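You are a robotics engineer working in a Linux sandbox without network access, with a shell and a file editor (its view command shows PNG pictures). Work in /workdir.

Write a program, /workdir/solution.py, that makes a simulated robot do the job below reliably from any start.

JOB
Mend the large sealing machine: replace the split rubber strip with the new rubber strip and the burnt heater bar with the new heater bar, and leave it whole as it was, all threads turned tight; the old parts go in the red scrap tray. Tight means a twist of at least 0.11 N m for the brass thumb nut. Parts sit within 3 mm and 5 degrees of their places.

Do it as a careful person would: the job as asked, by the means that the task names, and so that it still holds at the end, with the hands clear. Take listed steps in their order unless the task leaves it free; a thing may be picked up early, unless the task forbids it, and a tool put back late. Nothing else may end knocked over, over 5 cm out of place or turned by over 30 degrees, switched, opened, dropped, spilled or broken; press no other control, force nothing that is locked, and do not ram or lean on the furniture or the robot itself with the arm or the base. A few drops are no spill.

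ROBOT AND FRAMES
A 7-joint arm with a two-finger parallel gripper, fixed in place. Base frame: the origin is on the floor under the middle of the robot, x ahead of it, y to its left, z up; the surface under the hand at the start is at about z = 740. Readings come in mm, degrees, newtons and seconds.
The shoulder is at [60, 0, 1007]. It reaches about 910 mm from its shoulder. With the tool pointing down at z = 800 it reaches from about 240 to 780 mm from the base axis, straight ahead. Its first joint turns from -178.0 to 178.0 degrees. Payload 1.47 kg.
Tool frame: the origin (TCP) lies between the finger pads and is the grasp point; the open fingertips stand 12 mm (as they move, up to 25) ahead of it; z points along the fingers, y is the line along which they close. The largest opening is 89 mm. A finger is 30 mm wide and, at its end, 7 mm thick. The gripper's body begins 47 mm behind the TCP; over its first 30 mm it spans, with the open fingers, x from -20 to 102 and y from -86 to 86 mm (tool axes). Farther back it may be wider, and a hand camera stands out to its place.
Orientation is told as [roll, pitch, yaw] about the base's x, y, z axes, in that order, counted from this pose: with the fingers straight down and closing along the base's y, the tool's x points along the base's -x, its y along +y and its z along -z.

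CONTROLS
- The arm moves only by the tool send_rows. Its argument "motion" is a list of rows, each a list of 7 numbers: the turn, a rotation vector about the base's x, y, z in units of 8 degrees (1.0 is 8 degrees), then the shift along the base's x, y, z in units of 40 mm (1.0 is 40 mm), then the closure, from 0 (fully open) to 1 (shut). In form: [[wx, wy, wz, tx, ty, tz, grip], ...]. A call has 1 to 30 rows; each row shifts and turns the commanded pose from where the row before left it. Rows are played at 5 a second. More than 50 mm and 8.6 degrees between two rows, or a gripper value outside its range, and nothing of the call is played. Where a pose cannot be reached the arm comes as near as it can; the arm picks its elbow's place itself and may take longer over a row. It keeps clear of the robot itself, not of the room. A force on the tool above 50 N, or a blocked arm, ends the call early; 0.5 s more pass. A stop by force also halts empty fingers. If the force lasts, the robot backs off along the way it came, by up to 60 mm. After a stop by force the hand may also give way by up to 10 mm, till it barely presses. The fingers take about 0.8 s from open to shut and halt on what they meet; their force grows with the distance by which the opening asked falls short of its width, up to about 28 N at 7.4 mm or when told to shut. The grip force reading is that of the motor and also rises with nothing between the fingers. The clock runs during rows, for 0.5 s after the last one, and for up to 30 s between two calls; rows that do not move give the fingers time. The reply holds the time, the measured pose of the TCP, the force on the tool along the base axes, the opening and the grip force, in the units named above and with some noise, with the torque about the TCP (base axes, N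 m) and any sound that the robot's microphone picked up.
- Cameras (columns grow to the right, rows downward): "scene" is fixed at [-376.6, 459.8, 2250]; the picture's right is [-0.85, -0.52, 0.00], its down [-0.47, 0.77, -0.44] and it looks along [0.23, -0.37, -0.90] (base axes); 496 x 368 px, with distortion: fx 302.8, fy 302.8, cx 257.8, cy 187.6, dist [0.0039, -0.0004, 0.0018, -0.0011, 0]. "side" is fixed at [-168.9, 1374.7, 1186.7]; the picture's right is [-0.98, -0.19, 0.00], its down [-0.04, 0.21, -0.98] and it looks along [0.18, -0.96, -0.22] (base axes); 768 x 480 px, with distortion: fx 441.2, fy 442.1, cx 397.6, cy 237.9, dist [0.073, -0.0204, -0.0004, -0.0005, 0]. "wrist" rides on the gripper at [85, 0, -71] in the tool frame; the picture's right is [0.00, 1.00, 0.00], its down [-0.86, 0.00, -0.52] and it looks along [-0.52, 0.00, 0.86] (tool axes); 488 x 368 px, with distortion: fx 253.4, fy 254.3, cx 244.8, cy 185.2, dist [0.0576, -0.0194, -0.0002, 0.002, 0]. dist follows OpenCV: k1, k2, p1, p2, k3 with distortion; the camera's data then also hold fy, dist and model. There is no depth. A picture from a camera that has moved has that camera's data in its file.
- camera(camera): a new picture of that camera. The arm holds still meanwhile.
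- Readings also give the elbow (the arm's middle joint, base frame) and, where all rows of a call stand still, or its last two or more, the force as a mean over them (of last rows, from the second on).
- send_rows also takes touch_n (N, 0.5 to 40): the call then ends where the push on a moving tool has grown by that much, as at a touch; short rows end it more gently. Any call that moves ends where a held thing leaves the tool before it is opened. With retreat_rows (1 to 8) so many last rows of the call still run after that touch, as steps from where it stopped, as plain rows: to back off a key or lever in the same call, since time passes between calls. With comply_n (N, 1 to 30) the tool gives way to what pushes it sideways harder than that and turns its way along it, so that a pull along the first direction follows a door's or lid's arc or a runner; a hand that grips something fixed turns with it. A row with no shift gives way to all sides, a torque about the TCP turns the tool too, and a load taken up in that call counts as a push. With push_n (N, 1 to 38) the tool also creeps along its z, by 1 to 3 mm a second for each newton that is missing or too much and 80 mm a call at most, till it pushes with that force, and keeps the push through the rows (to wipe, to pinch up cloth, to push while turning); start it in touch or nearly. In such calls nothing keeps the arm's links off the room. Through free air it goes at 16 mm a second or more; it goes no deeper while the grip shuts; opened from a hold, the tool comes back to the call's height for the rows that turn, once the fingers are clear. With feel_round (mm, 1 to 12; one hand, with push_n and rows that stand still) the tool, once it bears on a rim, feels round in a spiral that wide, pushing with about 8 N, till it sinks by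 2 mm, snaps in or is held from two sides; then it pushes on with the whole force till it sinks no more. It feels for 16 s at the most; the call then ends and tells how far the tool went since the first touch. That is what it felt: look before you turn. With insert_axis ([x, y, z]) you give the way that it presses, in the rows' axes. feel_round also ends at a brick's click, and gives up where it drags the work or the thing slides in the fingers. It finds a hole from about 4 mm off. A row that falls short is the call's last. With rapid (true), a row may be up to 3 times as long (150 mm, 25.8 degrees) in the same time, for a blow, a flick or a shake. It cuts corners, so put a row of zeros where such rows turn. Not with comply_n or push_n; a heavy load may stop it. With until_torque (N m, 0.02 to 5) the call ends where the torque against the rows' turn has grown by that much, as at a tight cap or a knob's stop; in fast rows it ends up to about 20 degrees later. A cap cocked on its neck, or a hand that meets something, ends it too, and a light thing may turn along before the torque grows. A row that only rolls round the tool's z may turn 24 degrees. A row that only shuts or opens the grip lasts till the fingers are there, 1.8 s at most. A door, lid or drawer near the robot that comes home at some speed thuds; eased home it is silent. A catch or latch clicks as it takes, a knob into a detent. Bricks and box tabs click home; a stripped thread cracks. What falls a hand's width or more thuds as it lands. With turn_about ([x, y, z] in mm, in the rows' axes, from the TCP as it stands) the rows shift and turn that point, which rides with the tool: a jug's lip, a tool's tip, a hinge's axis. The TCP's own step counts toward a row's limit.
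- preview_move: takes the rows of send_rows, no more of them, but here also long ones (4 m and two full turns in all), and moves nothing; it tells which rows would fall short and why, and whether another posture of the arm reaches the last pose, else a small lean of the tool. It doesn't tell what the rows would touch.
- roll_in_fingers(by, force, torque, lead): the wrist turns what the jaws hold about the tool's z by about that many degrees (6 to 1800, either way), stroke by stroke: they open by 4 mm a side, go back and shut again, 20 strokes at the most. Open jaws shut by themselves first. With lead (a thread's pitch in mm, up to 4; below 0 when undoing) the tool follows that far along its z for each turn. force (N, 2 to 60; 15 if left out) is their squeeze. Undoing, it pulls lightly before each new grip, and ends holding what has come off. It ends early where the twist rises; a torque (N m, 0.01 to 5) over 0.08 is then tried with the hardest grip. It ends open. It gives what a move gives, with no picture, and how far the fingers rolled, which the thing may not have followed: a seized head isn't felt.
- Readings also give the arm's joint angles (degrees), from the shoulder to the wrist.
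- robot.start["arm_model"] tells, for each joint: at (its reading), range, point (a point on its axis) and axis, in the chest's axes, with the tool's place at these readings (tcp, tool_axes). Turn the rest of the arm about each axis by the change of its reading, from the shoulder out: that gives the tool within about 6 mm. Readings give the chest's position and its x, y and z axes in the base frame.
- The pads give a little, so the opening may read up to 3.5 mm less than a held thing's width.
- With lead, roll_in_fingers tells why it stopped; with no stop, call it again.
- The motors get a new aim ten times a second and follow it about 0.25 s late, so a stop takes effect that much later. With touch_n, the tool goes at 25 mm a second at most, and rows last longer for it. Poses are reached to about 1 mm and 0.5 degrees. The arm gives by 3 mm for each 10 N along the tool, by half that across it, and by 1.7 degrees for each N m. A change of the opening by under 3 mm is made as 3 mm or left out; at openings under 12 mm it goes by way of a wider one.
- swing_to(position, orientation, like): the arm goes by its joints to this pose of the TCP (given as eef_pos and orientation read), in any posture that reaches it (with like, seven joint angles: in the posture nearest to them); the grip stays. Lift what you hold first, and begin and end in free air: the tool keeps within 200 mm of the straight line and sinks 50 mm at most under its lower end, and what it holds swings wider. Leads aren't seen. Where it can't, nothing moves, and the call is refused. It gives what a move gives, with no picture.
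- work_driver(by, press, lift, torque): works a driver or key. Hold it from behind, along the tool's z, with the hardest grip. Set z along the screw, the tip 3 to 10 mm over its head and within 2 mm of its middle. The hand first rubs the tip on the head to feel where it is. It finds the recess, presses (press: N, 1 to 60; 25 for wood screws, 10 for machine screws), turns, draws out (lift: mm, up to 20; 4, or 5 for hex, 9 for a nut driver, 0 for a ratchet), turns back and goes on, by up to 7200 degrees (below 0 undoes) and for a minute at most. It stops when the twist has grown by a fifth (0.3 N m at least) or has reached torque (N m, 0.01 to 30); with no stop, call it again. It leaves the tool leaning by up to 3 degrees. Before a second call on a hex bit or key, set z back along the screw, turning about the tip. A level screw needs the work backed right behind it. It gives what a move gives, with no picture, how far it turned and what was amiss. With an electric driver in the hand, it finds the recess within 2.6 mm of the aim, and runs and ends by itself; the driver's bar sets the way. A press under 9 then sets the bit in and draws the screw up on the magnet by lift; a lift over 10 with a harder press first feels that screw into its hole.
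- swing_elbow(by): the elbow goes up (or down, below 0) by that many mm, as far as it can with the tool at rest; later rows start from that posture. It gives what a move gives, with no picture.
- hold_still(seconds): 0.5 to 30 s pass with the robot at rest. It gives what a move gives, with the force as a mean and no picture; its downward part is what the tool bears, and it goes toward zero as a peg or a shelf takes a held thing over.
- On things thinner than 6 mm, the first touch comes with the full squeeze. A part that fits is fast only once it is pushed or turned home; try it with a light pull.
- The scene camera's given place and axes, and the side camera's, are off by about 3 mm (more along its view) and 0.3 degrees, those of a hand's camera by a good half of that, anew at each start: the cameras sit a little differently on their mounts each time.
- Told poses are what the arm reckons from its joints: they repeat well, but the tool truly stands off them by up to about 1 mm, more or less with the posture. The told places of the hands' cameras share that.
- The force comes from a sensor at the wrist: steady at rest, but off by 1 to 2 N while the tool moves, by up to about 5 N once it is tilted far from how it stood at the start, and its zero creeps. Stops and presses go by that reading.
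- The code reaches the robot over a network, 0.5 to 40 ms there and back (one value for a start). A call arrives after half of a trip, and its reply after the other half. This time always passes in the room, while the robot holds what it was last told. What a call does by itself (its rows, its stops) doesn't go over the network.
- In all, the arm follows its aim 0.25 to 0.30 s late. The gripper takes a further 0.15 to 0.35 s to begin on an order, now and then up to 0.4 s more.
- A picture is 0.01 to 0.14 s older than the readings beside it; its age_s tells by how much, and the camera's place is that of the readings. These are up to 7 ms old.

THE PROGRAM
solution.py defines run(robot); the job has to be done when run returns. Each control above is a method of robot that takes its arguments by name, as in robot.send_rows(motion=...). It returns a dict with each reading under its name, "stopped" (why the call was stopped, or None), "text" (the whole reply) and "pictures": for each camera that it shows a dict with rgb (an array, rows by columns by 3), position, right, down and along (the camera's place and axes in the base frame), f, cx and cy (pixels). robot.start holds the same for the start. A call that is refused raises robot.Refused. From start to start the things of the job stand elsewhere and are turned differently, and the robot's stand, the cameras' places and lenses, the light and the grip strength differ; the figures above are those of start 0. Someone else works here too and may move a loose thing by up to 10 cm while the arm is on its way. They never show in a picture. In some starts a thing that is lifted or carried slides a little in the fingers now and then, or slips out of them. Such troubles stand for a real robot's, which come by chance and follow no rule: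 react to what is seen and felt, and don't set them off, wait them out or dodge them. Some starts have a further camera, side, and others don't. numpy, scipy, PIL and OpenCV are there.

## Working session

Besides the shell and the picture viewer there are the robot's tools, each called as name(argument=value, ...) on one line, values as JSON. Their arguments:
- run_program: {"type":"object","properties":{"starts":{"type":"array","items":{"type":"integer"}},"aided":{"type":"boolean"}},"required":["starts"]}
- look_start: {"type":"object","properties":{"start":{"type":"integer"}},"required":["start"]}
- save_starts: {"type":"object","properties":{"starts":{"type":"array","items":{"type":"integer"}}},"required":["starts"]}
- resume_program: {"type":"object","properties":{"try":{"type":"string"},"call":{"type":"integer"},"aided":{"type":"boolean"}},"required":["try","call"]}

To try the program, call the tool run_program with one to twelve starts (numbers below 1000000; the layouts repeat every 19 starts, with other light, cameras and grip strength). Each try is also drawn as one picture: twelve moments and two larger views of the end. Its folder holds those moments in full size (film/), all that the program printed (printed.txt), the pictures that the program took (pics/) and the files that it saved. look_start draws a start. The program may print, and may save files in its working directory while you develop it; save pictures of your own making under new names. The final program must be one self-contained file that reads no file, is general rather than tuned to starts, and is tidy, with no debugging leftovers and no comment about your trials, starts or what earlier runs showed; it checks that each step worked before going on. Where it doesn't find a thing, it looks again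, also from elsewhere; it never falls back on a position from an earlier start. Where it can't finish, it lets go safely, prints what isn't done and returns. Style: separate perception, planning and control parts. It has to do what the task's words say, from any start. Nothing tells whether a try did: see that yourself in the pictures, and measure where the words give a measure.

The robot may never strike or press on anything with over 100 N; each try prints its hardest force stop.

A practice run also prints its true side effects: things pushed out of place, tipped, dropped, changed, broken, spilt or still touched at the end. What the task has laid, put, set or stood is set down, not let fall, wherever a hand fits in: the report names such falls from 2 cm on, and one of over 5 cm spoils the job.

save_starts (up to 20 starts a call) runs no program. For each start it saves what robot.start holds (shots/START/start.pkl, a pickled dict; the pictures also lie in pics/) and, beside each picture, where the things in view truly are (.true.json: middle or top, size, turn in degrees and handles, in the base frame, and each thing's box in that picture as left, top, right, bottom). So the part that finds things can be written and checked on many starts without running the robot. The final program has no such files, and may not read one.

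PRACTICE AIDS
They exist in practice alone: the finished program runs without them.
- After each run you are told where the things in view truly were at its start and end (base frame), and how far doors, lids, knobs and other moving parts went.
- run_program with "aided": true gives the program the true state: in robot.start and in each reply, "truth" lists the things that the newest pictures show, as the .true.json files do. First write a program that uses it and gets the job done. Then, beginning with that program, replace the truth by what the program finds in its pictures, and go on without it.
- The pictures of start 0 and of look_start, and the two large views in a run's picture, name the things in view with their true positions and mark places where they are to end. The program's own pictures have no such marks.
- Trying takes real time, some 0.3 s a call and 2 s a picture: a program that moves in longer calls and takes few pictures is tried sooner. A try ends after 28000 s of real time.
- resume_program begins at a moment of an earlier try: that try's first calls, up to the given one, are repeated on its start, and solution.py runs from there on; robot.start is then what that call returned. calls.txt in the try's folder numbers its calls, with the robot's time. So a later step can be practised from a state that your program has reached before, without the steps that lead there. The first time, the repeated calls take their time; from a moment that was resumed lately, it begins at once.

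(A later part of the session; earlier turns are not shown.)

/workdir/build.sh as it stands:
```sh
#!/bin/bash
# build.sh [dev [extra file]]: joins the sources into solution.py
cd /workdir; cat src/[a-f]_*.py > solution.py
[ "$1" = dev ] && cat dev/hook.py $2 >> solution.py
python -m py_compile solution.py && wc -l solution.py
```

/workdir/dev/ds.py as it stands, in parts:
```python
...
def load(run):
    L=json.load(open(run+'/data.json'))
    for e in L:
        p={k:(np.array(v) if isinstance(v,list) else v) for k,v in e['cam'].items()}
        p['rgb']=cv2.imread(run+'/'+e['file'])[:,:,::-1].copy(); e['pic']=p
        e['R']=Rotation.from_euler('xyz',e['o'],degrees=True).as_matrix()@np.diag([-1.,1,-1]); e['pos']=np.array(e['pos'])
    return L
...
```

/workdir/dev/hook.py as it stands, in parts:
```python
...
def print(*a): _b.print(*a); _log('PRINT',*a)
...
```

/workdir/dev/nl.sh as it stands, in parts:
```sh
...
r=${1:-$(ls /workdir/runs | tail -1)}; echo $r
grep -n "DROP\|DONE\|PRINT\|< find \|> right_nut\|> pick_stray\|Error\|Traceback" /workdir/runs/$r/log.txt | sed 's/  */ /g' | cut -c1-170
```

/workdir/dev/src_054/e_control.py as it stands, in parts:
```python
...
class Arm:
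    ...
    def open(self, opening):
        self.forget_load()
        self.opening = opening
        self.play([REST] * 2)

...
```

run_program(starts=[181,182,183,184,185,186,187,188,189])

```text
start 181: the program ran to its end; ended at 890 s after 508 calls; force stops 0; side effects: none; picture: runs/056_start181/film.png
truly, at the start (base frame, mm): large vacuum sealer middle [431.0, 241.0, 758.0], turned -94.0 degrees; new heater bar middle [608.0, 210.0, 746.0], turned -93.0 degrees; brass thumb nut middle [412.0, 365.0, 773.0], turned -94.0 degrees; brass thumb nut middle [394.0, 122.0, 773.0], turned -94.0 degrees; foam ring middle [445.0, 240.0, 768.0], turned -94.0 degrees; foam ring middle [521.0, 234.0, 768.0], turned -94.0 degrees; new rubber strip middle [648.0, 215.0, 747.0], turned -90.0 degrees; split rubber strip middle [563.0, 231.0, 767.0], turned -94.0 degrees; burnt heater bar middle [403.0, 243.0, 767.0], turned -94.0 degrees; scrap top [481.0, -88.0, 744.0], turned -74.0 degrees; white card box right lid wing middle [372.0, 548.0, 741.0], turned to 0.0 degrees (shut 90.0, open 0.0); white card box lid flap middle [463.0, 469.0, 741.0], turned to 0.0 degrees (shut 90.0, open 0.0); white card box right back ear middle [363.0, 637.0, 741.0], turned to 0.0 degrees (shut 90.0, open 0.0); white card box lid middle [463.0, 550.0, 741.0], turned to 0.0 degrees (shut 90.0, open 0.0)
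truly, at the end (base frame, mm): large vacuum sealer middle [431.0, 241.0, 758.0], turned -94.0 degrees; new heater bar middle [403.0, 243.0, 767.0], turned -94.0 degrees; brass thumb nut middle [412.0, 365.0, 773.0], turned 140.0 degrees; brass thumb nut middle [394.0, 122.0, 773.0], turned -23.0 degrees; foam ring middle [445.0, 240.0, 768.0], turned -94.0 degrees; foam ring middle [521.0, 235.0, 768.0], turned -94.0 degrees; new rubber strip middle [563.0, 231.0, 767.0], turned -94.0 degrees; split rubber strip middle [474.0, -61.0, 751.0], turned -164.0 degrees; burnt heater bar middle [482.0, -89.0, 750.0], turned -165.0 degrees; scrap top [481.0, -87.0, 744.0], turned -74.0 degrees; red scrap tray middle [481.0, -87.0, 751.0], turned -74.0 degrees; large sealer lid middle [534.0, 234.0, 752.0], turned to 180.0 degrees (shut 0.0, open 180.0); leaflet middle [797.0, 143.0, 873.0], turned -98.0 degrees
truly, parts that move: white card box right lid wing turns from 90 (shut) to 0 (open) degrees: 0 at the start, 0 to 0 on the way, 0 at the end; white card box lid flap turns from 90 (shut) to 0 (open) degrees: 0 at the start, 0 to 0 on the way, 0 at the end; white card box right back ear turns from 90 (shut) to 0 (open) degrees: 0 at the start, 0 to 0 on the way, 0 at the end; white card box lid turns from 90 (shut) to 0 (open) degrees: 0 at the start, 0 to 0 on the way, 0 at the end; large sealer lid turns from 0 (shut) to 180 (open) degrees: 180 at the start, 180 to 180 on the way, 180 at the end; white card box left lid wing turns from 90 (shut) to 0 (open) degrees: 0 at the start, 0 to 0 on the way, 0 at the end; white card box back wall turns from 90 (shut) to 0 (open) degrees: -0 at the start, -0 to -0 on the way, -0 at the end
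A nut is tight, at 0.16 N m.
A nut is tight, at 0.20 N m.

start 182: the program ran to its end; ended at 3066 s after 1540 calls; force stops 0; side effects: none; picture: runs/056_start182/film.png
truly, at the start (base frame, mm): large vacuum sealer middle [432.0, 359.0, 759.0], turned -95.0 degrees; new heater bar middle [515.0, 132.0, 746.0], turned 173.0 degrees; brass thumb nut middle [414.0, 482.0, 775.0], turned -95.0 degrees; brass thumb nut middle [394.0, 239.0, 774.0], turned -95.0 degrees; foam ring middle [446.0, 357.0, 769.0], turned -95.0 degrees; foam ring middle [522.0, 351.0, 769.0], turned -95.0 degrees; new rubber strip middle [665.0, 286.0, 747.0], turned -113.0 degrees; split rubber strip middle [563.0, 347.0, 768.0], turned -95.0 degrees; burnt heater bar middle [404.0, 361.0, 768.0], turned -95.0 degrees; scrap top [564.0, 5.0, 744.0], turned -103.0 degrees; large sealer lid middle [535.0, 350.0, 753.0], turned to 180.0 degrees (shut 0.0, open 180.0); white card box lid flap middle [513.0, 519.0, 742.0], turned to -0.6 degrees (shut 90.0, open 0.0); white card box right lid wing middle [422.0, 598.0, 742.0], turned to 0.1 degrees (shut 90.0, open 0.0); white card box lid middle [513.0, 600.0, 742.0], turned to 0.1 degrees (shut 90.0, open 0.0)
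truly, at the end (base frame, mm): large vacuum sealer middle [436.0, 359.0, 759.0], turned -96.0 degrees; new heater bar middle [408.0, 362.0, 768.0], turned 84.0 degrees; brass thumb nut middle [464.0, 481.0, 775.0], turned 98.0 degrees; brass thumb nut middle [397.0, 238.0, 781.0], turned -32.0 degrees; foam ring middle [450.0, 357.0, 769.0], turned -96.0 degrees; foam ring middle [525.0, 349.0, 769.0], turned -96.0 degrees; new rubber strip middle [567.0, 344.0, 768.0], turned -96.0 degrees; split rubber strip middle [573.0, 32.0, 751.0], turned 166.0 degrees; burnt heater bar middle [565.0, 3.0, 750.0], turned 167.0 degrees; scrap top [564.0, 6.0, 744.0], turned -103.0 degrees; large sealer lid middle [539.0, 347.0, 753.0], turned to 180.0 degrees (shut 0.0, open 180.0); red scrap tray middle [564.0, 6.0, 751.0], turned -103.0 degrees; white card box lid flap middle [514.0, 519.0, 741.0], turned to -0.3 degrees (shut 90.0, open 0.0)
truly, parts that move: large sealer lid turns from 0 (shut) to 180 (open) degrees: 180 at the start, 180 to 180 on the way, 180 at the end; white card box lid flap turns from 90 (shut) to 0 (open) degrees: -0.6 at the start, -0.6 to -0.3 on the way, -0.3 at the end; white card box right lid wing turns from 90 (shut) to 0 (open) degrees: 0.1 at the start, 0 to 0.1 on the way, 0.1 at the end; white card box lid turns from 90 (shut) to 0 (open) degrees: 0.1 at the start, 0 to 0.1 on the way, -0 at the end; white card box left lid wing turns from 90 (shut) to 0 (open) degrees: -0 at the start, -0 to -0 on the way, -0 at the end; white card box right back ear turns from 90 (shut) to 0 (open) degrees: 0 at the start, 0 to 0 on the way, 0 at the end
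Trouble: the new bar does not lie home.
Trouble: the new bar does not lie home.
Trouble: the new bar does not lie home.
Trouble: the new bar does not lie home.
Trouble: the new bar does not lie home.
Trouble: the new bar does not lie home.
Trouble: the thumb nut slipped from the fingers.
Trouble: the machine was not where it had been.
Trouble: the thumb nut was not seen at rest.
Trouble: the thumb nut was not seen at rest.
Trouble: the thumb nut was not seen at rest.
Trouble: the thumb nut was not seen at rest.
Trouble: the thumb nut was not seen at rest.
Trouble: the thumb nut was not seen at rest.
Trouble: the thumb nut was not seen at rest.
Trouble: the thumb nut was not seen at rest.
Trouble: the thumb nut was not seen at rest.
Trouble: the thumb nut was not seen at rest.
Gave up, as the thumb nut was not seen at rest. Not done: put back the first nut; tighten the first nut; put back the second nut; tighten the second nut; see that the split strip is in the tray; see that the burnt bar is in the tray.

start 183: the program ran to its end; ended at 923 s after 505 calls; force stops 0; side effects: none; picture: runs/056_start183/film.png
truly, at the start (base frame, mm): large vacuum sealer middle [397.0, 288.0, 758.0], turned -94.0 degrees; new heater bar middle [603.0, 245.0, 746.0], turned -95.0 degrees; brass thumb nut middle [377.0, 411.0, 773.0], turned -94.0 degrees; brass thumb nut middle [361.0, 168.0, 773.0], turned -94.0 degrees; foam ring middle [411.0, 287.0, 768.0], turned -94.0 degrees; foam ring middle [487.0, 282.0, 768.0], turned -94.0 degrees; new rubber strip middle [649.0, 279.0, 747.0], turned -87.0 degrees; split rubber strip middle [529.0, 279.0, 767.0], turned -94.0 degrees; burnt heater bar middle [369.0, 290.0, 767.0], turned -94.0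 degrees; scrap top [500.0, -32.0, 744.0], turned -91.0 degrees; red scrap tray middle [500.0, -32.0, 751.0], turned -91.0 degrees; large sealer lid middle [500.0, 281.0, 752.0], turned to 180.0 degrees (shut 0.0, open 180.0)
truly, at the end (base frame, mm): large vacuum sealer middle [396.0, 288.0, 758.0], turned -94.0 degrees; new heater bar middle [368.0, 290.0, 767.0], turned -94.0 degrees; brass thumb nut middle [377.0, 412.0, 773.0], turned 84.0 degrees; brass thumb nut middle [360.0, 168.0, 773.0], turned 6.0 degrees; foam ring middle [410.0, 287.0, 768.0], turned -94.0 degrees; foam ring middle [486.0, 282.0, 768.0], turned -94.0 degrees; new rubber strip middle [528.0, 279.0, 767.0], turned -94.0 degrees; split rubber strip middle [501.0, -5.0, 751.0], turned 178.0 degrees; burnt heater bar middle [500.0, -33.0, 750.0], turned 178.0 degrees; scrap top [501.0, -32.0, 744.0], turned -91.0 degrees; red scrap tray middle [501.0, -32.0, 751.0], turned -91.0 degrees; large sealer lid middle [499.0, 281.0, 752.0], turned to 180.0 degrees (shut 0.0, open 180.0)
truly, parts that move: large sealer lid turns from 0 (shut) to 180 (open) degrees: 180 at the start, 180 to 180 on the way, 180 at the end; white card box right lid wing turns from 90 (shut) to 0 (open) degrees: 0 at the start, 0 to 0 on the way, 0 at the end; white card box lid flap turns from 90 (shut) to 0 (open) degrees: 0 at the start, 0 to 0 on the way, 0 at the end; white card box right back ear turns from 90 (shut) to 0 (open) degrees: 0 at the start, 0 to 0 on the way, 0 at the end; white card box lid turns from 90 (shut) to 0 (open) degrees: 0 at the start, 0 to 0 on the way, 0 at the end; white card box left lid wing turns from 90 (shut) to 0 (open) degrees: 0 at the start, 0 to 0 on the way, 0 at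 the end
A nut is tight, at 0.16 N m.
A nut is tight, at 0.17 N m.

start 184: the program ran to its end; ended at 903 s after 520 calls; force stops 0; side effects: none; picture: runs/056_start184/film.png
truly, at the start (base frame, mm): large vacuum sealer middle [396.0, 253.0, 758.0], turned -88.0 degrees; new heater bar middle [604.0, 238.0, 746.0], turned -90.0 degrees; brass thumb nut middle [364.0, 373.0, 773.0], turned -88.0 degrees; brass thumb nut middle [373.0, 130.0, 773.0], turned -88.0 degrees; foam ring middle [410.0, 253.0, 768.0], turned -88.0 degrees; foam ring middle [486.0, 256.0, 768.0], turned -88.0 degrees; new rubber strip middle [654.0, 297.0, 747.0], turned -91.0 degrees; split rubber strip middle [528.0, 257.0, 767.0], turned -88.0 degrees; burnt heater bar middle [368.0, 252.0, 767.0], turned -88.0 degrees; scrap top [484.0, -22.0, 744.0], turned -98.0 degrees; large sealer lid middle [499.0, 256.0, 752.0], turned to 180.0 degrees (shut 0.0, open 180.0); white card box lid flap middle [463.0, 519.0, 741.0], turned to 0.0 degrees (shut 90.0, open 0.0); white card box right lid wing middle [372.0, 598.0, 741.0], turned to 0.0 degrees (shut 90.0, open 0.0); white card box lid middle [463.0, 600.0, 741.0], turned to 0.0 degrees (shut 90.0, open 0.0); white card box left lid wing middle [554.0, 598.0, 741.0], turned to 0.0 degrees (shut 90.0, open 0.0); green carton middle [633.0, 590.0, 748.0], turned -85.0 degrees
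truly, at the end (base frame, mm): large vacuum sealer middle [395.0, 253.0, 758.0], turned -88.0 degrees; new heater bar middle [367.0, 251.0, 767.0], turned -88.0 degrees; brass thumb nut middle [363.0, 374.0, 773.0], turned -111.0 degrees; brass thumb nut middle [372.0, 130.0, 773.0], turned 25.0 degrees; foam ring middle [409.0, 253.0, 768.0], turned -88.0 degrees; foam ring middle [485.0, 256.0, 768.0], turned -88.0 degrees; new rubber strip middle [527.0, 257.0, 767.0], turned -88.0 degrees; split rubber strip middle [488.0, 4.0, 751.0], turned 172.0 degrees; burnt heater bar middle [484.0, -24.0, 750.0], turned 172.0 degrees; scrap top [484.0, -21.0, 744.0], turned -98.0 degrees; red scrap tray middle [484.0, -21.0, 751.0], turned -98.0 degrees; large sealer lid middle [499.0, 256.0, 752.0], turned to 180.0 degrees (shut 0.0, open 180.0); leaflet middle [811.0, 184.0, 873.0], turned -98.0 degrees
truly, parts that move: large sealer lid turns from 0 (shut) to 180 (open) degrees: 180 at the start, 180 to 180 on the way, 180 at the end; white card box lid flap turns from 90 (shut) to 0 (open) degrees: 0 at the start, 0 to 0 on the way, 0 at the end; white card box right lid wing turns from 90 (shut) to 0 (open) degrees: 0 at the start, 0 to 0 on the way, 0 at the end; white card box lid turns from 90 (shut) to 0 (open) degrees: 0 at the start, 0 to 0 on the way, 0 at the end; white card box left lid wing turns from 90 (shut) to 0 (open) degrees: 0 at the start, 0 to 0 on the way, 0 at the end; white card box right back ear turns from 90 (shut) to 0 (open) degrees: 0 at the start, 0 to 0 on the way, 0 at the end
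A nut is tight, at 0.20 N m.
A nut is tight, at 0.19 N m.

start 185: the program ran to its end; ended at 955 s after 529 calls; force stops 0; side effects: none; picture: runs/056_start185/film.png
truly, at the start (base frame, mm): large vacuum sealer middle [308.0, 337.0, 758.0], turned -53.0 degrees; new heater bar middle [445.0, 481.0, 746.0], turned -46.0 degrees; brass thumb nut middle [213.0, 418.0, 773.0], turned -53.0 degrees; brass thumb nut middle [359.0, 223.0, 773.0], turned -53.0 degrees; foam ring middle [320.0, 346.0, 768.0], turned -53.0 degrees; foam ring middle [381.0, 391.0, 768.0], turned -53.0 degrees; new rubber strip middle [452.0, 553.0, 745.0], turned 145.0 degrees; split rubber strip middle [414.0, 417.0, 767.0], turned -53.0 degrees; burnt heater bar middle [286.0, 321.0, 767.0], turned -53.0 degrees; scrap top [607.0, 182.0, 744.0], turned -35.0 degrees; large sealer lid middle [391.0, 400.0, 752.0], turned to 180.0 degrees (shut 0.0, open 180.0); white card box lid flap middle [208.0, 518.0, 741.0], turned to 0.0 degrees (shut 90.0, open 0.0); white card box lid middle [150.0, 575.0, 741.0], turned to 0.0 degrees (shut 90.0, open 0.0); white card box left lid wing middle [216.0, 638.0, 741.0], turned to 0.0 degrees (shut 90.0, open 0.0); white card box right lid wing middle [88.0, 509.0, 741.0], turned to 0.0 degrees (shut 90.0, open 0.0); green carton middle [278.0, 688.0, 748.0], turned -40.0 degrees
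truly, at the end (base frame, mm): large vacuum sealer middle [309.0, 338.0, 758.0], turned -53.0 degrees; new heater bar middle [287.0, 321.0, 767.0], turned -53.0 degrees; brass thumb nut middle [213.0, 418.0, 773.0], turned 52.0 degrees; brass thumb nut middle [360.0, 223.0, 773.0], turned -58.0 degrees; foam ring middle [320.0, 346.0, 768.0], turned -53.0 degrees; foam ring middle [381.0, 392.0, 768.0], turned -53.0 degrees; new rubber strip middle [415.0, 417.0, 767.0], turned 127.0 degrees; split rubber strip middle [587.0, 197.0, 751.0], turned -125.0 degrees; burnt heater bar middle [610.0, 181.0, 750.0], turned -125.0 degrees; scrap top [607.0, 182.0, 744.0], turned -35.0 degrees; red scrap tray middle [607.0, 182.0, 751.0], turned -35.0 degrees; large sealer lid middle [392.0, 400.0, 752.0], turned to 180.0 degrees (shut 0.0, open 180.0)
truly, parts that move: large sealer lid turns from 0 (shut) to 180 (open) degrees: 180 at the start, 180 to 180 on the way, 180 at the end; white card box lid flap turns from 90 (shut) to 0 (open) degrees: 0 at the start, 0 to 0 on the way, 0 at the end; white card box lid turns from 90 (shut) to 0 (open) degrees: 0 at the start, 0 to 0 on the way, 0 at the end; white card box left lid wing turns from 90 (shut) to 0 (open) degrees: 0 at the start, 0 to 0 on the way, 0 at the end; white card box right lid wing turns from 90 (shut) to 0 (open) degrees: 0 at the start, 0 to 0 on the way, 0 at the end; white card box right back ear turns from 90 (shut) to 0 (open) degrees: 0 at the start, 0 to 0 on the way, 0 at the end; white card box left back ear turns from 90 (shut) to 0 (open) degrees: 0 at the start, 0 to 0 on the way, 0 at the end
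Trouble: the arm was stopped: stopped in row 3: the held thing left the tool; the commanded pose is now the measured one.
A nut is tight, at 0.19 N m.
A nut is tight, at 0.17 N m.

start 186: the program ran to its end; ended at 1032 s after 557 calls; force stops 0; side effects: none; picture: runs/056_start186/film.png
truly, at the start (base frame, mm): large vacuum sealer middle [479.0, 328.0, 758.0], turned -94.0 degrees; new heater bar middle [653.0, 265.0, 746.0], turned -90.0 degrees; brass thumb nut middle [460.0, 452.0, 773.0], turned -94.0 degrees; brass thumb nut middle [442.0, 208.0, 773.0], turned -94.0 degrees; foam ring middle [493.0, 327.0, 768.0], turned -94.0 degrees; foam ring middle [569.0, 321.0, 768.0], turned -94.0 degrees; new rubber strip middle [748.0, 264.0, 745.0], turned 95.0 degrees; split rubber strip middle [611.0, 318.0, 767.0], turned -94.0 degrees; burnt heater bar middle [451.0, 330.0, 767.0], turned -94.0 degrees; scrap top [603.0, -13.0, 744.0], turned -111.0 degrees; white card box right lid wing middle [422.0, 598.0, 741.0], turned to 0.0 degrees (shut 90.0, open 0.0); white card box lid flap middle [513.0, 519.0, 741.0], turned to 0.0 degrees (shut 90.0, open 0.0); white card box right back ear middle [413.0, 687.0, 741.0], turned to 0.0 degrees (shut 90.0, open 0.0); white card box lid middle [513.0, 600.0, 741.0], turned to 0.0 degrees (shut 90.0, open 0.0); large sealer lid middle [582.0, 320.0, 752.0], turned to 180.0 degrees (shut 0.0, open 180.0)
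truly, at the end (base frame, mm): large vacuum sealer middle [478.0, 328.0, 758.0], turned -94.0 degrees; new heater bar middle [450.0, 330.0, 767.0], turned -94.0 degrees; brass thumb nut middle [459.0, 451.0, 773.0], turned 118.0 degrees; brass thumb nut middle [442.0, 208.0, 773.0], turned 12.0 degrees; foam ring middle [492.0, 327.0, 768.0], turned -94.0 degrees; foam ring middle [568.0, 321.0, 768.0], turned -94.0 degrees; new rubber strip middle [610.0, 319.0, 767.0], turned 86.0 degrees; split rubber strip middle [611.0, 11.0, 751.0], turned -21.0 degrees; burnt heater bar middle [604.0, -14.0, 750.0], turned 159.0 degrees; scrap top [604.0, -12.0, 744.0], turned -111.0 degrees; red scrap tray middle [604.0, -12.0, 751.0], turned -111.0 degrees; large sealer lid middle [582.0, 320.0, 752.0], turned to 180.0 degrees (shut 0.0, open 180.0)
truly, parts that move: white card box right lid wing turns from 90 (shut) to 0 (open) degrees: 0 at the start, 0 to 0 on the way, 0 at the end; white card box lid flap turns from 90 (shut) to 0 (open) degrees: 0 at the start, 0 to 0 on the way, 0 at the end; white card box right back ear turns from 90 (shut) to 0 (open) degrees: 0 at the start, 0 to 0 on the way, 0 at the end; white card box lid turns from 90 (shut) to 0 (open) degrees: 0 at the start, 0 to 0 on the way, 0 at the end; large sealer lid turns from 0 (shut) to 180 (open) degrees: 180 at the start, 180 to 180 on the way, 180 at the end; white card box left lid wing turns from 90 (shut) to 0 (open) degrees: 0 at the start, 0 to 0 on the way, 0 at the end; white card box left back ear turns from 90 (shut) to 0 (open) degrees: 0 at the start, 0 to 0 on the way, 0 at the end
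A nut is tight, at 0.18 N m.
A nut is tight, at 0.15 N m.

start 187: the program ran to its end; ended at 1319 s after 727 calls; force stops 0; side effects: none; picture: runs/056_start187/film.png
truly, at the start (base frame, mm): large vacuum sealer middle [476.0, 363.0, 759.0], turned -90.0 degrees; new heater bar middle [691.0, 334.0, 746.0], turned -104.0 degrees; brass thumb nut middle [448.0, 485.0, 776.0], turned -90.0 degrees; brass thumb nut middle [447.0, 241.0, 774.0], turned -90.0 degrees; foam ring middle [490.0, 363.0, 769.0], turned -90.0 degrees; foam ring middle [566.0, 363.0, 769.0], turned -90.0 degrees; new rubber strip middle [495.0, 130.0, 745.0], turned 23.0 degrees; split rubber strip middle [608.0, 363.0, 768.0], turned -90.0 degrees; burnt heater bar middle [448.0, 364.0, 769.0], turned -90.0 degrees; scrap top [569.0, -24.0, 744.0], turned -81.0 degrees; large sealer lid middle [579.0, 363.0, 753.0], turned to 180.0 degrees (shut 0.0, open 180.0); white card box lid flap middle [513.0, 519.0, 741.0], turned to -0.2 degrees (shut 90.0, open 0.0); white card box right lid wing middle [422.0, 598.0, 742.0], turned to -0.0 degrees (shut 90.0, open 0.0); white card box lid middle [513.0, 600.0, 742.0], turned to 0.0 degrees (shut 90.0, open 0.0); white card box right back ear middle [413.0, 687.0, 742.0], turned to -0.0 degrees (shut 90.0, open 0.0)
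truly, at the end (base frame, mm): large vacuum sealer middle [479.0, 362.0, 759.0], turned -92.0 degrees; new heater bar middle [451.0, 363.0, 769.0], turned -92.0 degrees; brass thumb nut middle [454.0, 485.0, 776.0], turned 129.0 degrees; brass thumb nut middle [447.0, 241.0, 774.0], turned 14.0 degrees; foam ring middle [493.0, 362.0, 769.0], turned -92.0 degrees; foam ring middle [569.0, 360.0, 769.0], turned -92.0 degrees; new rubber strip middle [611.0, 359.0, 768.0], turned 88.0 degrees; split rubber strip middle [565.0, 2.0, 751.0], turned -171.0 degrees; burnt heater bar middle [570.0, -25.0, 750.0], turned -172.0 degrees; scrap top [569.0, -24.0, 744.0], turned -81.0 degrees; red scrap tray middle [569.0, -24.0, 751.0], turned -81.0 degrees
truly, parts that move: large sealer lid turns from 0 (shut) to 180 (open) degrees: 180 at the start, 180 to 180 on the way, 180 at the end; white card box lid flap turns from 90 (shut) to 0 (open) degrees: -0.2 at the start, -0.3 to -0.2 on the way, -0.2 at the end; white card box right lid wing turns from 90 (shut) to 0 (open) degrees: -0 at the start, -0 to -0 on the way, -0 at the end; white card box lid turns from 90 (shut) to 0 (open) degrees: 0 at the start, 0 to 0 on the way, -0 at the end; white card box right back ear turns from 90 (shut) to 0 (open) degrees: -0 at the start, -0 to -0 on the way, -0 at the end; white card box left lid wing turns from 90 (shut) to 0 (open) degrees: 0 at the start, 0 to 0.1 on the way, 0.1 at the end; white card box back wall turns from 90 (shut) to 0 (open) degrees: -0 at the start, -0 to -0 on the way, -0 at the end
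Trouble: the new bar does not lie home.
A nut is tight, at 0.18 N m.
Trouble: the machine was not where it had been.
A nut is tight, at 0.18 N m.

start 188: the program ran to its end; ended at 973 s after 556 calls; force stops 0; side effects: none; picture: runs/056_start188/film.png
truly, at the start (base frame, mm): large vacuum sealer middle [474.0, 205.0, 758.0], turned -93.0 degrees; new heater bar middle [672.0, 250.0, 746.0], turned -80.0 degrees; brass thumb nut middle [452.0, 328.0, 773.0], turned -93.0 degrees; brass thumb nut middle [439.0, 84.0, 773.0], turned -93.0 degrees; foam ring middle [488.0, 204.0, 768.0], turned -93.0 degrees; foam ring middle [564.0, 200.0, 768.0], turned -93.0 degrees; new rubber strip middle [736.0, 209.0, 747.0], turned -95.0 degrees; split rubber strip middle [605.0, 198.0, 767.0], turned -93.0 degrees; burnt heater bar middle [446.0, 206.0, 767.0], turned -93.0 degrees; scrap top [592.0, -59.0, 744.0], turned -95.0 degrees; large sealer lid middle [577.0, 199.0, 752.0], turned to 180.0 degrees (shut 0.0, open 180.0); white card box lid flap middle [563.0, 469.0, 741.0], turned to 0.0 degrees (shut 90.0, open 0.0); white card box right lid wing middle [472.0, 548.0, 741.0], turned to 0.0 degrees (shut 90.0, open 0.0); white card box lid middle [563.0, 550.0, 741.0], turned to 0.0 degrees (shut 90.0, open 0.0); white card box right back ear middle [463.0, 637.0, 741.0], turned to 0.0 degrees (shut 90.0, open 0.0); white card box left lid wing middle [654.0, 548.0, 741.0], turned to 0.0 degrees (shut 90.0, open 0.0)
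truly, at the end (base frame, mm): large vacuum sealer middle [472.0, 205.0, 758.0], turned -93.0 degrees; new heater bar middle [445.0, 206.0, 767.0], turned -93.0 degrees; brass thumb nut middle [451.0, 328.0, 773.0], turned -72.0 degrees; brass thumb nut middle [438.0, 84.0, 773.0], turned 70.0 degrees; foam ring middle [486.0, 204.0, 768.0], turned -93.0 degrees; foam ring middle [562.0, 200.0, 768.0], turned -93.0 degrees; new rubber strip middle [604.0, 197.0, 767.0], turned -93.0 degrees; split rubber strip middle [595.0, -32.0, 751.0], turned 174.0 degrees; burnt heater bar middle [592.0, -60.0, 750.0], turned 175.0 degrees; scrap top [592.0, -59.0, 744.0], turned -95.0 degrees; red scrap tray middle [592.0, -59.0, 751.0], turned -95.0 degrees; large sealer lid middle [576.0, 199.0, 752.0], turned to 180.0 degrees (shut 0.0, open 180.0)
truly, parts that move: large sealer lid turns from 0 (shut) to 180 (open) degrees: 180 at the start, 180 to 180 on the way, 180 at the end; white card box lid flap turns from 90 (shut) to 0 (open) degrees: 0 at the start, 0 to 0 on the way, 0 at the end; white card box right lid wing turns from 90 (shut) to 0 (open) degrees: 0 at the start, 0 to 0 on the way, 0 at the end; white card box lid turns from 90 (shut) to 0 (open) degrees: 0 at the start, 0 to 0 on the way, 0 at the end; white card box right back ear turns from 90 (shut) to 0 (open) degrees: 0 at the start, 0 to 0 on the way, 0 at the end; white card box left lid wing turns from 90 (shut) to 0 (open) degrees: 0 at the start, 0 to 0 on the way, 0 at the end
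A nut is tight, at 0.20 N m.
A nut is tight, at 0.17 N m.

start 189: the program ran to its end; ended at 1051 s after 586 calls; force stops 0; side effects: none; picture: runs/056_start189/film.png
truly, at the start (base frame, mm): large vacuum sealer middle [236.0, 427.0, 758.0], turned -53.0 degrees; new heater bar middle [416.0, 508.0, 746.0], turned -45.0 degrees; brass thumb nut middle [140.0, 508.0, 773.0], turned -53.0 degrees; brass thumb nut middle [287.0, 313.0, 773.0], turned -53.0 degrees; foam ring middle [247.0, 436.0, 768.0], turned -53.0 degrees; foam ring middle [308.0, 482.0, 768.0], turned -53.0 degrees; new rubber strip middle [422.0, 589.0, 745.0], turned -45.0 degrees; split rubber strip middle [341.0, 507.0, 767.0], turned -53.0 degrees; burnt heater bar middle [214.0, 410.0, 767.0], turned -53.0 degrees; scrap top [566.0, 238.0, 744.0], turned -48.0 degrees; white card box right lid wing middle [17.0, 580.0, 741.0], turned to 0.0 degrees (shut 90.0, open 0.0); white card box lid flap middle [137.0, 589.0, 741.0], turned to 0.0 degrees (shut 90.0, open 0.0); large sealer lid middle [318.0, 490.0, 752.0], turned to 180.0 degrees (shut 0.0, open 180.0); white card box lid middle [79.0, 646.0, 741.0], turned to 0.0 degrees (shut 90.0, open 0.0); white card box right back ear middle [-52.0, 636.0, 741.0], turned to 0.0 degrees (shut 90.0, open 0.0); white card box back wall middle [19.0, 706.0, 741.0], turned to -0.0 degrees (shut 90.0, open 0.0)
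truly, at the end (base frame, mm): large vacuum sealer middle [235.0, 426.0, 758.0], turned -53.0 degrees; new heater bar middle [213.0, 409.0, 767.0], turned -53.0 degrees; brass thumb nut middle [139.0, 506.0, 773.0], turned -128.0 degrees; brass thumb nut middle [287.0, 312.0, 773.0], turned 102.0 degrees; foam ring middle [246.0, 435.0, 768.0], turned -53.0 degrees; foam ring middle [307.0, 481.0, 768.0], turned -53.0 degrees; new rubber strip middle [340.0, 506.0, 767.0], turned 127.0 degrees; split rubber strip middle [548.0, 257.0, 751.0], turned -139.0 degrees; burnt heater bar middle [568.0, 237.0, 750.0], turned -139.0 degrees; scrap top [566.0, 239.0, 744.0], turned -49.0 degrees; red scrap tray middle [566.0, 239.0, 751.0], turned -49.0 degrees; large sealer lid middle [318.0, 489.0, 752.0], turned to 180.0 degrees (shut 0.0, open 180.0)
truly, parts that move: white card box right lid wing turns from 90 (shut) to 0 (open) degrees: 0 at the start, 0 to 0 on the way, 0 at the end; white card box lid flap turns from 90 (shut) to 0 (open) degrees: 0 at the start, 0 to 0 on the way, 0 at the end; large sealer lid turns from 0 (shut) to 180 (open) degrees: 180 at the start, 180 to 180 on the way, 180 at the end; white card box lid turns from 90 (shut) to 0 (open) degrees: 0 at the start, 0 to 0 on the way, 0 at the end; white card box right back ear turns from 90 (shut) to 0 (open) degrees: 0 at the start, 0 to 0 on the way, 0 at the end; white card box back wall turns from 90 (shut) to 0 (open) degrees: -0 at the start, -0 to -0 on the way, -0 at the end; white card box left lid wing turns from 90 (shut) to 0 (open) degrees: 0 at the start, 0 to 0 on the way, 0 at the end
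A nut is tight, at 0.17 N m.
A nut is tight, at 0.17 N m.
```

```bash
cd /workdir; md5sum solution.py dev/solution_055.py; ls runs/056_start182; ls runs/056_start182/pics | wc -l; ls runs/056_start182/pics | tail -8; cat runs/056_start182/printed.txt | tail -3
```

```text
2213e98ba08977a42b7ec61de66a84fa  solution.py
2213e98ba08977a42b7ec61de66a84fa  dev/solution_055.py
calls.txt
film
film.png
pics
printed.txt
solution.py
588
988_wrist.json
988_wrist.png
991_wrist.json
991_wrist.png
994_wrist.json
994_wrist.png
998_wrist.json
998_wrist.png
Trouble: the thumb nut was not seen at rest.
Trouble: the thumb nut was not seen at rest.
Gave up, as the thumb nut was not seen at rest. Not done: put back the first nut; tighten the first nut; put back the second nut; tighten the second nut; see that the split strip is in the tray; see that the burnt bar is in the tray.
```

View /workdir/runs/056_start182/film.png

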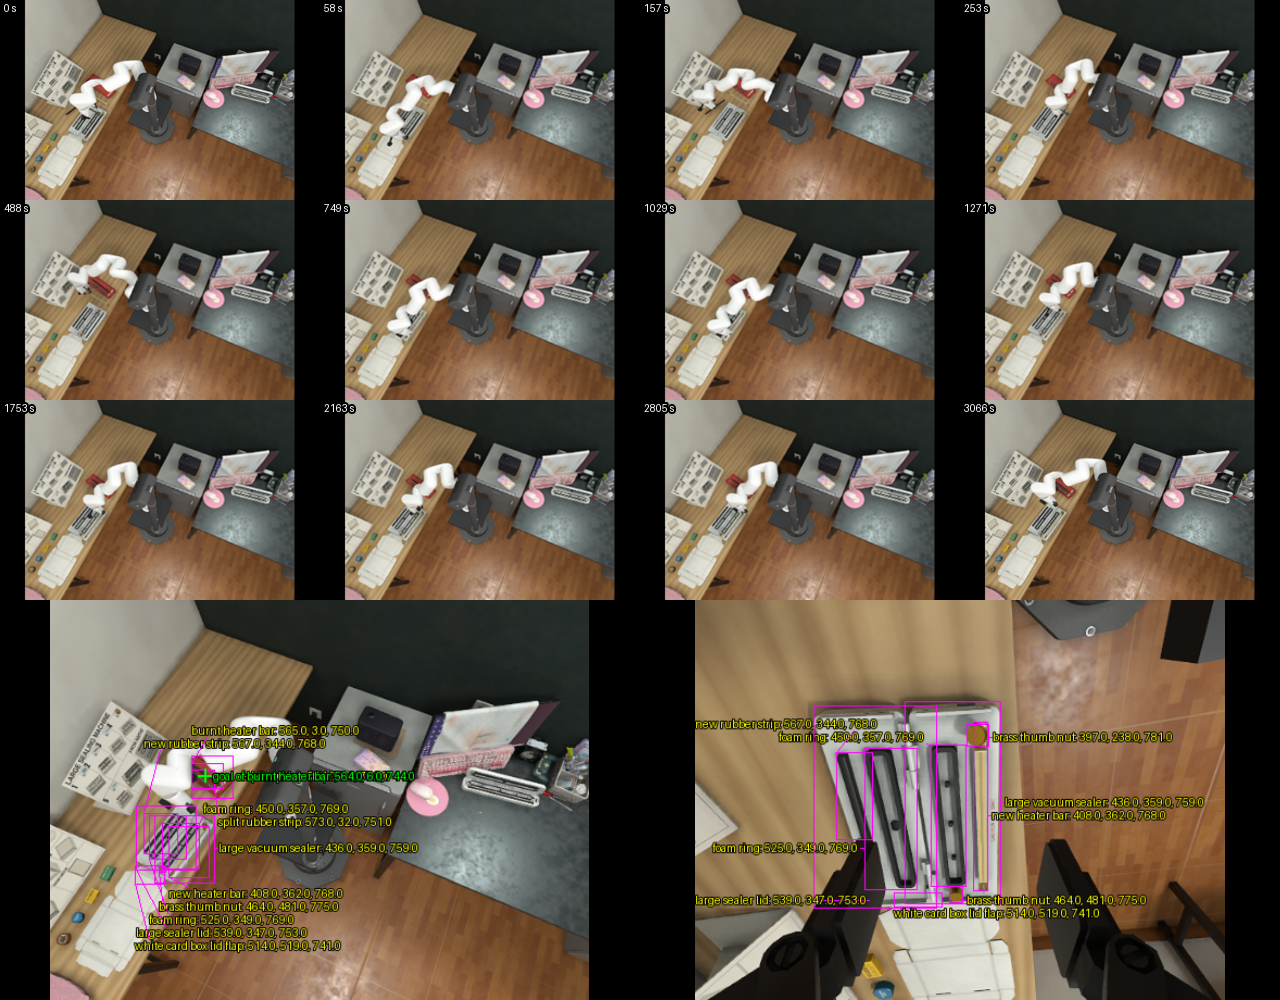

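```bash
cd /workdir; echo "_CFG.update(stop=9)
_pe=Job.persist
Job.persist=lambda s,f,tries=12:_pe(s,f,min(tries,3))" > dev/e1.py; ./build.sh dev dev/e1.py
```

```text
2121 solution.py
```

run_program(starts=[182,187,179], aided=true)

```text
start 182: the program ran to its end; ended at 564 s after 304 calls; force stops 0; side effects: none; picture: runs/057_start182/film.png
truly, at the start (base frame, mm): large vacuum sealer middle [432.0, 359.0, 759.0], turned -95.0 degrees; new heater bar middle [515.0, 132.0, 746.0], turned 173.0 degrees; brass thumb nut middle [414.0, 482.0, 775.0], turned -95.0 degrees; brass thumb nut middle [394.0, 239.0, 774.0], turned -95.0 degrees; foam ring middle [446.0, 357.0, 769.0], turned -95.0 degrees; foam ring middle [522.0, 351.0, 769.0], turned -95.0 degrees; new rubber strip middle [665.0, 286.0, 747.0], turned -113.0 degrees; split rubber strip middle [563.0, 347.0, 768.0], turned -95.0 degrees; burnt heater bar middle [404.0, 361.0, 768.0], turned -95.0 degrees; scrap top [564.0, 5.0, 744.0], turned -103.0 degrees; large sealer lid middle [535.0, 350.0, 753.0], turned to 180.0 degrees (shut 0.0, open 180.0); white card box lid flap middle [513.0, 519.0, 742.0], turned to -0.6 degrees (shut 90.0, open 0.0); white card box right lid wing middle [422.0, 598.0, 742.0], turned to 0.1 degrees (shut 90.0, open 0.0); white card box lid middle [513.0, 600.0, 742.0], turned to 0.1 degrees (shut 90.0, open 0.0)
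truly, at the end (base frame, mm): large vacuum sealer middle [433.0, 358.0, 759.0], turned -95.0 degrees; new heater bar middle [405.0, 360.0, 768.0], turned 85.0 degrees; brass thumb nut middle [458.0, 480.0, 775.0], turned 98.0 degrees; brass thumb nut middle [437.0, 233.0, 774.0], turned -99.0 degrees; foam ring middle [446.0, 357.0, 769.0], turned -95.0 degrees; foam ring middle [522.0, 350.0, 769.0], turned -95.0 degrees; new rubber strip middle [564.0, 347.0, 768.0], turned -95.0 degrees; split rubber strip middle [572.0, 31.0, 751.0], turned 166.0 degrees; burnt heater bar middle [566.0, 2.0, 750.0], turned 167.0 degrees; scrap top [564.0, 5.0, 744.0], turned -103.0 degrees; large sealer lid middle [536.0, 349.0, 753.0], turned to 180.0 degrees (shut 0.0, open 180.0); white card box lid flap middle [514.0, 519.0, 741.0], turned to -0.3 degrees (shut 90.0, open 0.0); white card box right lid wing middle [423.0, 598.0, 742.0], turned to 0.0 degrees (shut 90.0, open 0.0); white card box lid middle [514.0, 600.0, 742.0], turned to 0.0 degrees (shut 90.0, open 0.0)
truly, parts that move: large sealer lid turns from 0 (shut) to 180 (open) degrees: 180 at the start, 180 to 180 on the way, 180 at the end; white card box lid flap turns from 90 (shut) to 0 (open) degrees: -0.6 at the start, -0.6 to -0.2 on the way, -0.3 at the end; white card box right lid wing turns from 90 (shut) to 0 (open) degrees: 0.1 at the start, 0 to 0.1 on the way, 0 at the end; white card box lid turns from 90 (shut) to 0 (open) degrees: 0.1 at the start, 0 to 0.1 on the way, 0 at the end; white card box left lid wing turns from 90 (shut) to 0 (open) degrees: -0 at the start, -0 to -0 on the way, -0 at the end; white card box right back ear turns from 90 (shut) to 0 (open) degrees: 0 at the start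, 0 to 0 on the way, 0 at the end

start 187: the program ran to its end; ended at 711 s after 378 calls; force stops 0; side effects: none; picture: runs/057_start187/film.png
truly, at the start (base frame, mm): large vacuum sealer middle [476.0, 363.0, 759.0], turned -90.0 degrees; new heater bar middle [691.0, 334.0, 746.0], turned -104.0 degrees; brass thumb nut middle [448.0, 485.0, 776.0], turned -90.0 degrees; brass thumb nut middle [447.0, 241.0, 774.0], turned -90.0 degrees; foam ring middle [490.0, 363.0, 769.0], turned -90.0 degrees; foam ring middle [566.0, 363.0, 769.0], turned -90.0 degrees; new rubber strip middle [495.0, 130.0, 745.0], turned 23.0 degrees; split rubber strip middle [608.0, 363.0, 768.0], turned -90.0 degrees; burnt heater bar middle [448.0, 364.0, 769.0], turned -90.0 degrees; scrap top [569.0, -24.0, 744.0], turned -81.0 degrees; large sealer lid middle [579.0, 363.0, 753.0], turned to 180.0 degrees (shut 0.0, open 180.0); white card box lid flap middle [513.0, 519.0, 741.0], turned to -0.2 degrees (shut 90.0, open 0.0); white card box right lid wing middle [422.0, 598.0, 742.0], turned to -0.0 degrees (shut 90.0, open 0.0); white card box lid middle [513.0, 600.0, 742.0], turned to 0.0 degrees (shut 90.0, open 0.0); white card box right back ear middle [413.0, 687.0, 742.0], turned to -0.0 degrees (shut 90.0, open 0.0)
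truly, at the end (base frame, mm): large vacuum sealer middle [476.0, 363.0, 759.0], turned -91.0 degrees; new heater bar middle [448.0, 364.0, 769.0], turned -91.0 degrees; brass thumb nut middle [491.0, 487.0, 776.0], turned 164.0 degrees; brass thumb nut middle [489.0, 238.0, 774.0], turned 51.0 degrees; foam ring middle [490.0, 363.0, 769.0], turned -91.0 degrees; foam ring middle [566.0, 362.0, 769.0], turned -91.0 degrees; new rubber strip middle [608.0, 362.0, 768.0], turned 89.0 degrees; split rubber strip middle [565.0, 2.0, 751.0], turned -171.0 degrees; burnt heater bar middle [570.0, -25.0, 750.0], turned -171.0 degrees; scrap top [569.0, -24.0, 744.0], turned -81.0 degrees; large sealer lid middle [580.0, 362.0, 753.0], turned to 180.0 degrees (shut 0.0, open 180.0); white card box lid flap middle [513.0, 519.0, 741.0], turned to -0.2 degrees (shut 90.0, open 0.0); red scrap tray middle [569.0, -24.0, 751.0], turned -81.0 degrees; white card box right lid wing middle [422.0, 598.0, 742.0], turned to -0.0 degrees (shut 90.0, open 0.0)
truly, parts that move: large sealer lid turns from 0 (shut) to 180 (open) degrees: 180 at the start, 180 to 180 on the way, 180 at the end; white card box lid flap turns from 90 (shut) to 0 (open) degrees: -0.2 at the start, -0.3 to -0.2 on the way, -0.2 at the end; white card box right lid wing turns from 90 (shut) to 0 (open) degrees: -0 at the start, -0 to -0 on the way, -0 at the end; white card box lid turns from 90 (shut) to 0 (open) degrees: 0 at the start, 0 to 0 on the way, -0 at the end; white card box right back ear turns from 90 (shut) to 0 (open) degrees: -0 at the start, -0 to -0 on the way, -0 at the end; white card box left lid wing turns from 90 (shut) to 0 (open) degrees: 0 at the start, 0 to 0.1 on the way,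 0.1 at the end; white card box back wall turns from 90 (shut) to 0 (open) degrees: -0 at the start, -0 to -0 on the way, -0 at the end

start 179: the program ran to its end; ended at 582 s after 310 calls; force stops 0; side effects: none; picture: runs/057_start179/film.png
truly, at the start (base frame, mm): large vacuum sealer middle [462.0, 368.0, 759.0], turned -90.0 degrees; new heater bar middle [515.0, 88.0, 746.0], turned 8.0 degrees; brass thumb nut middle [434.0, 489.0, 776.0], turned -90.0 degrees; brass thumb nut middle [434.0, 245.0, 774.0], turned -90.0 degrees; foam ring middle [476.0, 368.0, 769.0], turned -90.0 degrees; foam ring middle [552.0, 368.0, 769.0], turned -90.0 degrees; new rubber strip middle [699.0, 285.0, 747.0], turned -92.0 degrees; split rubber strip middle [594.0, 368.0, 768.0], turned -90.0 degrees; burnt heater bar middle [434.0, 368.0, 769.0], turned -90.0 degrees; scrap top [548.0, -24.0, 744.0], turned -90.0 degrees; red scrap tray middle [548.0, -24.0, 751.0], turned -90.0 degrees; leaflet middle [860.0, 163.0, 873.0], turned -102.0 degrees
truly, at the end (base frame, mm): large vacuum sealer middle [463.0, 367.0, 759.0], turned -90.0 degrees; new heater bar middle [436.0, 367.0, 769.0], turned 90.0 degrees; brass thumb nut middle [477.0, 491.0, 776.0], turned 157.0 degrees; brass thumb nut middle [477.0, 243.0, 774.0], turned 42.0 degrees; foam ring middle [477.0, 367.0, 769.0], turned -90.0 degrees; foam ring middle [553.0, 366.0, 769.0], turned -90.0 degrees; new rubber strip middle [595.0, 366.0, 768.0], turned -90.0 degrees; split rubber strip middle [549.0, 1.0, 751.0], turned -180.0 degrees; burnt heater bar middle [548.0, -27.0, 750.0], turned -180.0 degrees; scrap top [548.0, -24.0, 744.0], turned -90.0 degrees;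 large sealer lid middle [567.0, 366.0, 753.0], turned to 180.0 degrees (shut 0.0, open 180.0); white card box lid flap middle [513.0, 519.0, 741.0], turned to -0.2 degrees (shut 90.0, open 0.0); red scrap tray middle [548.0, -24.0, 751.0], turned -90.0 degrees; white card box right lid wing middle [422.0, 598.0, 742.0], turned to -0.0 degrees (shut 90.0, open 0.0); white card box lid middle [513.0, 600.0, 742.0], turned to -0.0 degrees (shut 90.0, open 0.0)
truly, parts that move: white card box right lid wing turns from 90 (shut) to 0 (open) degrees: -0 at the start, -0 to -0 on the way, -0 at the end; large sealer lid turns from 0 (shut) to 180 (open) degrees: 180 at the start, 180 to 180 on the way, 180 at the end; white card box lid flap turns from 90 (shut) to 0 (open) degrees: -0.2 at the start, -0.3 to -0.1 on the way, -0.2 at the end; white card box lid turns from 90 (shut) to 0 (open) degrees: 0 at the start, 0 to 0 on the way, -0 at the end; white card box left lid wing turns from 90 (shut) to 0 (open) degrees: 0 at the start, 0 to 0 on the way, 0 at the end; white card box right back ear turns from 90 (shut) to 0 (open) degrees: -0 at the start, -0 to -0 on the way, -0 at the end; white card box back wall turns from 90 (shut) to 0 (open) degrees: -0 at the start, -0 to -0 on the way, -0 at the end
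```

```bash
cd /workdir; for s in 182 187 179; do echo == $s; grep -n "STEP\|< touch_top\|< find_machine\|< machine_here\|PRINT" runs/057_start$s/log.txt | sed 's/  */ /g' | cut -d: -f2- | tr '\n' ';' ; echo; python - <<E
import pickle,numpy as np
d=pickle.load(open('runs/057_start$s/state8.pkl','rb')); print(d['job']['deck_error'], d['things'][0]['pose'][0].round(2), (d['things'][0]['pose'][1][2]*[153,100,1]).round(2))
E
done; echo; for r in runs/04[0-4]_*/log.txt runs/03[5-9]_*/log.txt; do echo -n "$(basename $(dirname $r)) "; awk '/^STEP/{printf "|%s ",$2} /< touch_top/{printf "%s ",$3}' $r | sed 's/|[0-9]* |/|/g; s/|[0-9]* |/|/g; s/|[0-9]* |/|/g'; echo; done
```

```text
== 182
STEP 0 at call 0; < find_machine mount 0.15 -1.03 2.18 -0.11 0.02 -0.14 404.0 360.1 740.3;STEP 1 at call 38; < machine_here local -0.05 -0.19 -0.00 -0.02;STEP 2 at call 61; < machine_here local -0.07 -0.26 0.00 -0.11;STEP 3 at call 97; < touch_top -0.34; < touch_top 0.44;STEP 4 at call 117; < machine_here local 0.08 0.42 -0.00 -0.00;STEP 5 at call 180; < machine_here local 0.46 0.43 0.00 -0.05;STEP 6 at call 243; < machine_here local 0.31 0.99 0.00 -0.07;STEP 7 at call 261; < machine_here local 0.00 0.47 0.00 -0.16;STEP 8 at call 294; < touch_top -0.06; < touch_top 0.51;
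0.1341132081198566 [404.02 360.1  740.29] [-0.3   0.23  1.  ]
== 187
STEP 0 at call 0; < find_machine mount 1.98 -0.42 -0.16 -0.14 -0.07 -0.16 447.6 363.0 740.8;STEP 1 at call 38; < machine_here local -0.47 -0.32 0.00 0.02;STEP 2 at call 62; < machine_here local -0.42 0.30 -0.00 -0.10;STEP 3 at call 169; < touch_top 0.45; < touch_top 0.56;STEP 4 at call 188; < machine_here local -0.17 0.36 -0.00 -0.09;STEP 5 at call 245; < machine_here local -0.18 0.48 0.00 -0.13;STEP 6 at call 308; < machine_here local -0.19 0.29 -0.00 -0.21;STEP 7 at call 326; < machine_here local 0.00 0.10 -0.00 -0.20;STEP 8 at call 361; < touch_top 2.72; < touch_top 0.37; < touch_top 0.12;
-0.39256386854492575 [447.59 362.96 740.85] [-0.85  0.03  1.  ]
== 179
STEP 0 at call 0; < find_machine mount 0.28 0.56 1.07 0.09 0.08 0.09 435.1 367.1 741.3;STEP 1 at call 38; < machine_here local -0.04 -0.10 -0.00 -0.08;STEP 2 at call 62; < machine_here local -0.26 -0.34 -0.00 -0.25;STEP 3 at call 103; < touch_top -0.20; < touch_top -0.00;STEP 4 at call 121; < machine_here local -0.32 0.16 0.00 -0.04;STEP 5 at call 177; < machine_here local 0.26 0.63 -0.00 -0.04;STEP 6 at call 241; < machine_here local 0.78 1.22 -0.00 -0.20;STEP 7 at call 259; < machine_here local 0.00 1.17 -0.00 -0.21;STEP 8 at call 293; < touch_top 3.00; < touch_top 0.11; < touch_top 0.20;
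0.13003642481646693 [435.08 367.11 741.32] [-1.34  0.28  1.  ]

040_start115 
041_start130 |12 -0.52 |14 
042_start118 |10 -0.55 |12 -0.79 |14 
043_start140 |3 0.12 -0.12 |8 -0.39 -0.54 |10 -0.28 |12 -0.55 |14 
043_start141 |3 0.02 -0.22 |8 0.16 0.44 |10 0.15 |12 0.35 |14 
043_start143 |2 
043_start147 |3 -0.08 0.08 |8 2.67 0.73 2.47 -0.07 -0.13 |10 -0.17 |11 
044_start143 |3 -0.08 -0.02 
036_start115 |3 -0.08 0.08 |8 -0.31 -0.35 |10 -0.25 |12 -0.32 
036_start117 |3 -0.12 -0.08 |8 2.29 0.05 -0.01 |10 -0.37 |12 -0.30 
036_start118 |3 -0.13 0.12 |8 -0.53 -0.20 |10 -0.45 |12 -0.59 
036_start127 |3 0.05 -0.05 |8 0.11 -0.00 |10 0.03 |12 -0.23 
036_start129 |3 -0.02 -0.18 |8 0.20 0.13 |10 0.09 |12 -0.16 
036_start130 |3 -0.20 -0.50 |8 -0.47 -0.45 |10 -0.69 |12 -0.32 
036_start131 |3 0.01 -0.11 |8 0.12 0.19 |10 0.23 |12 0.29 
036_start132 |3 -0.38 -0.12 |8 2.89 0.57 0.49 |10 0.46 |12 0.61 
037_start127 
038_start115 
039_start129 
```

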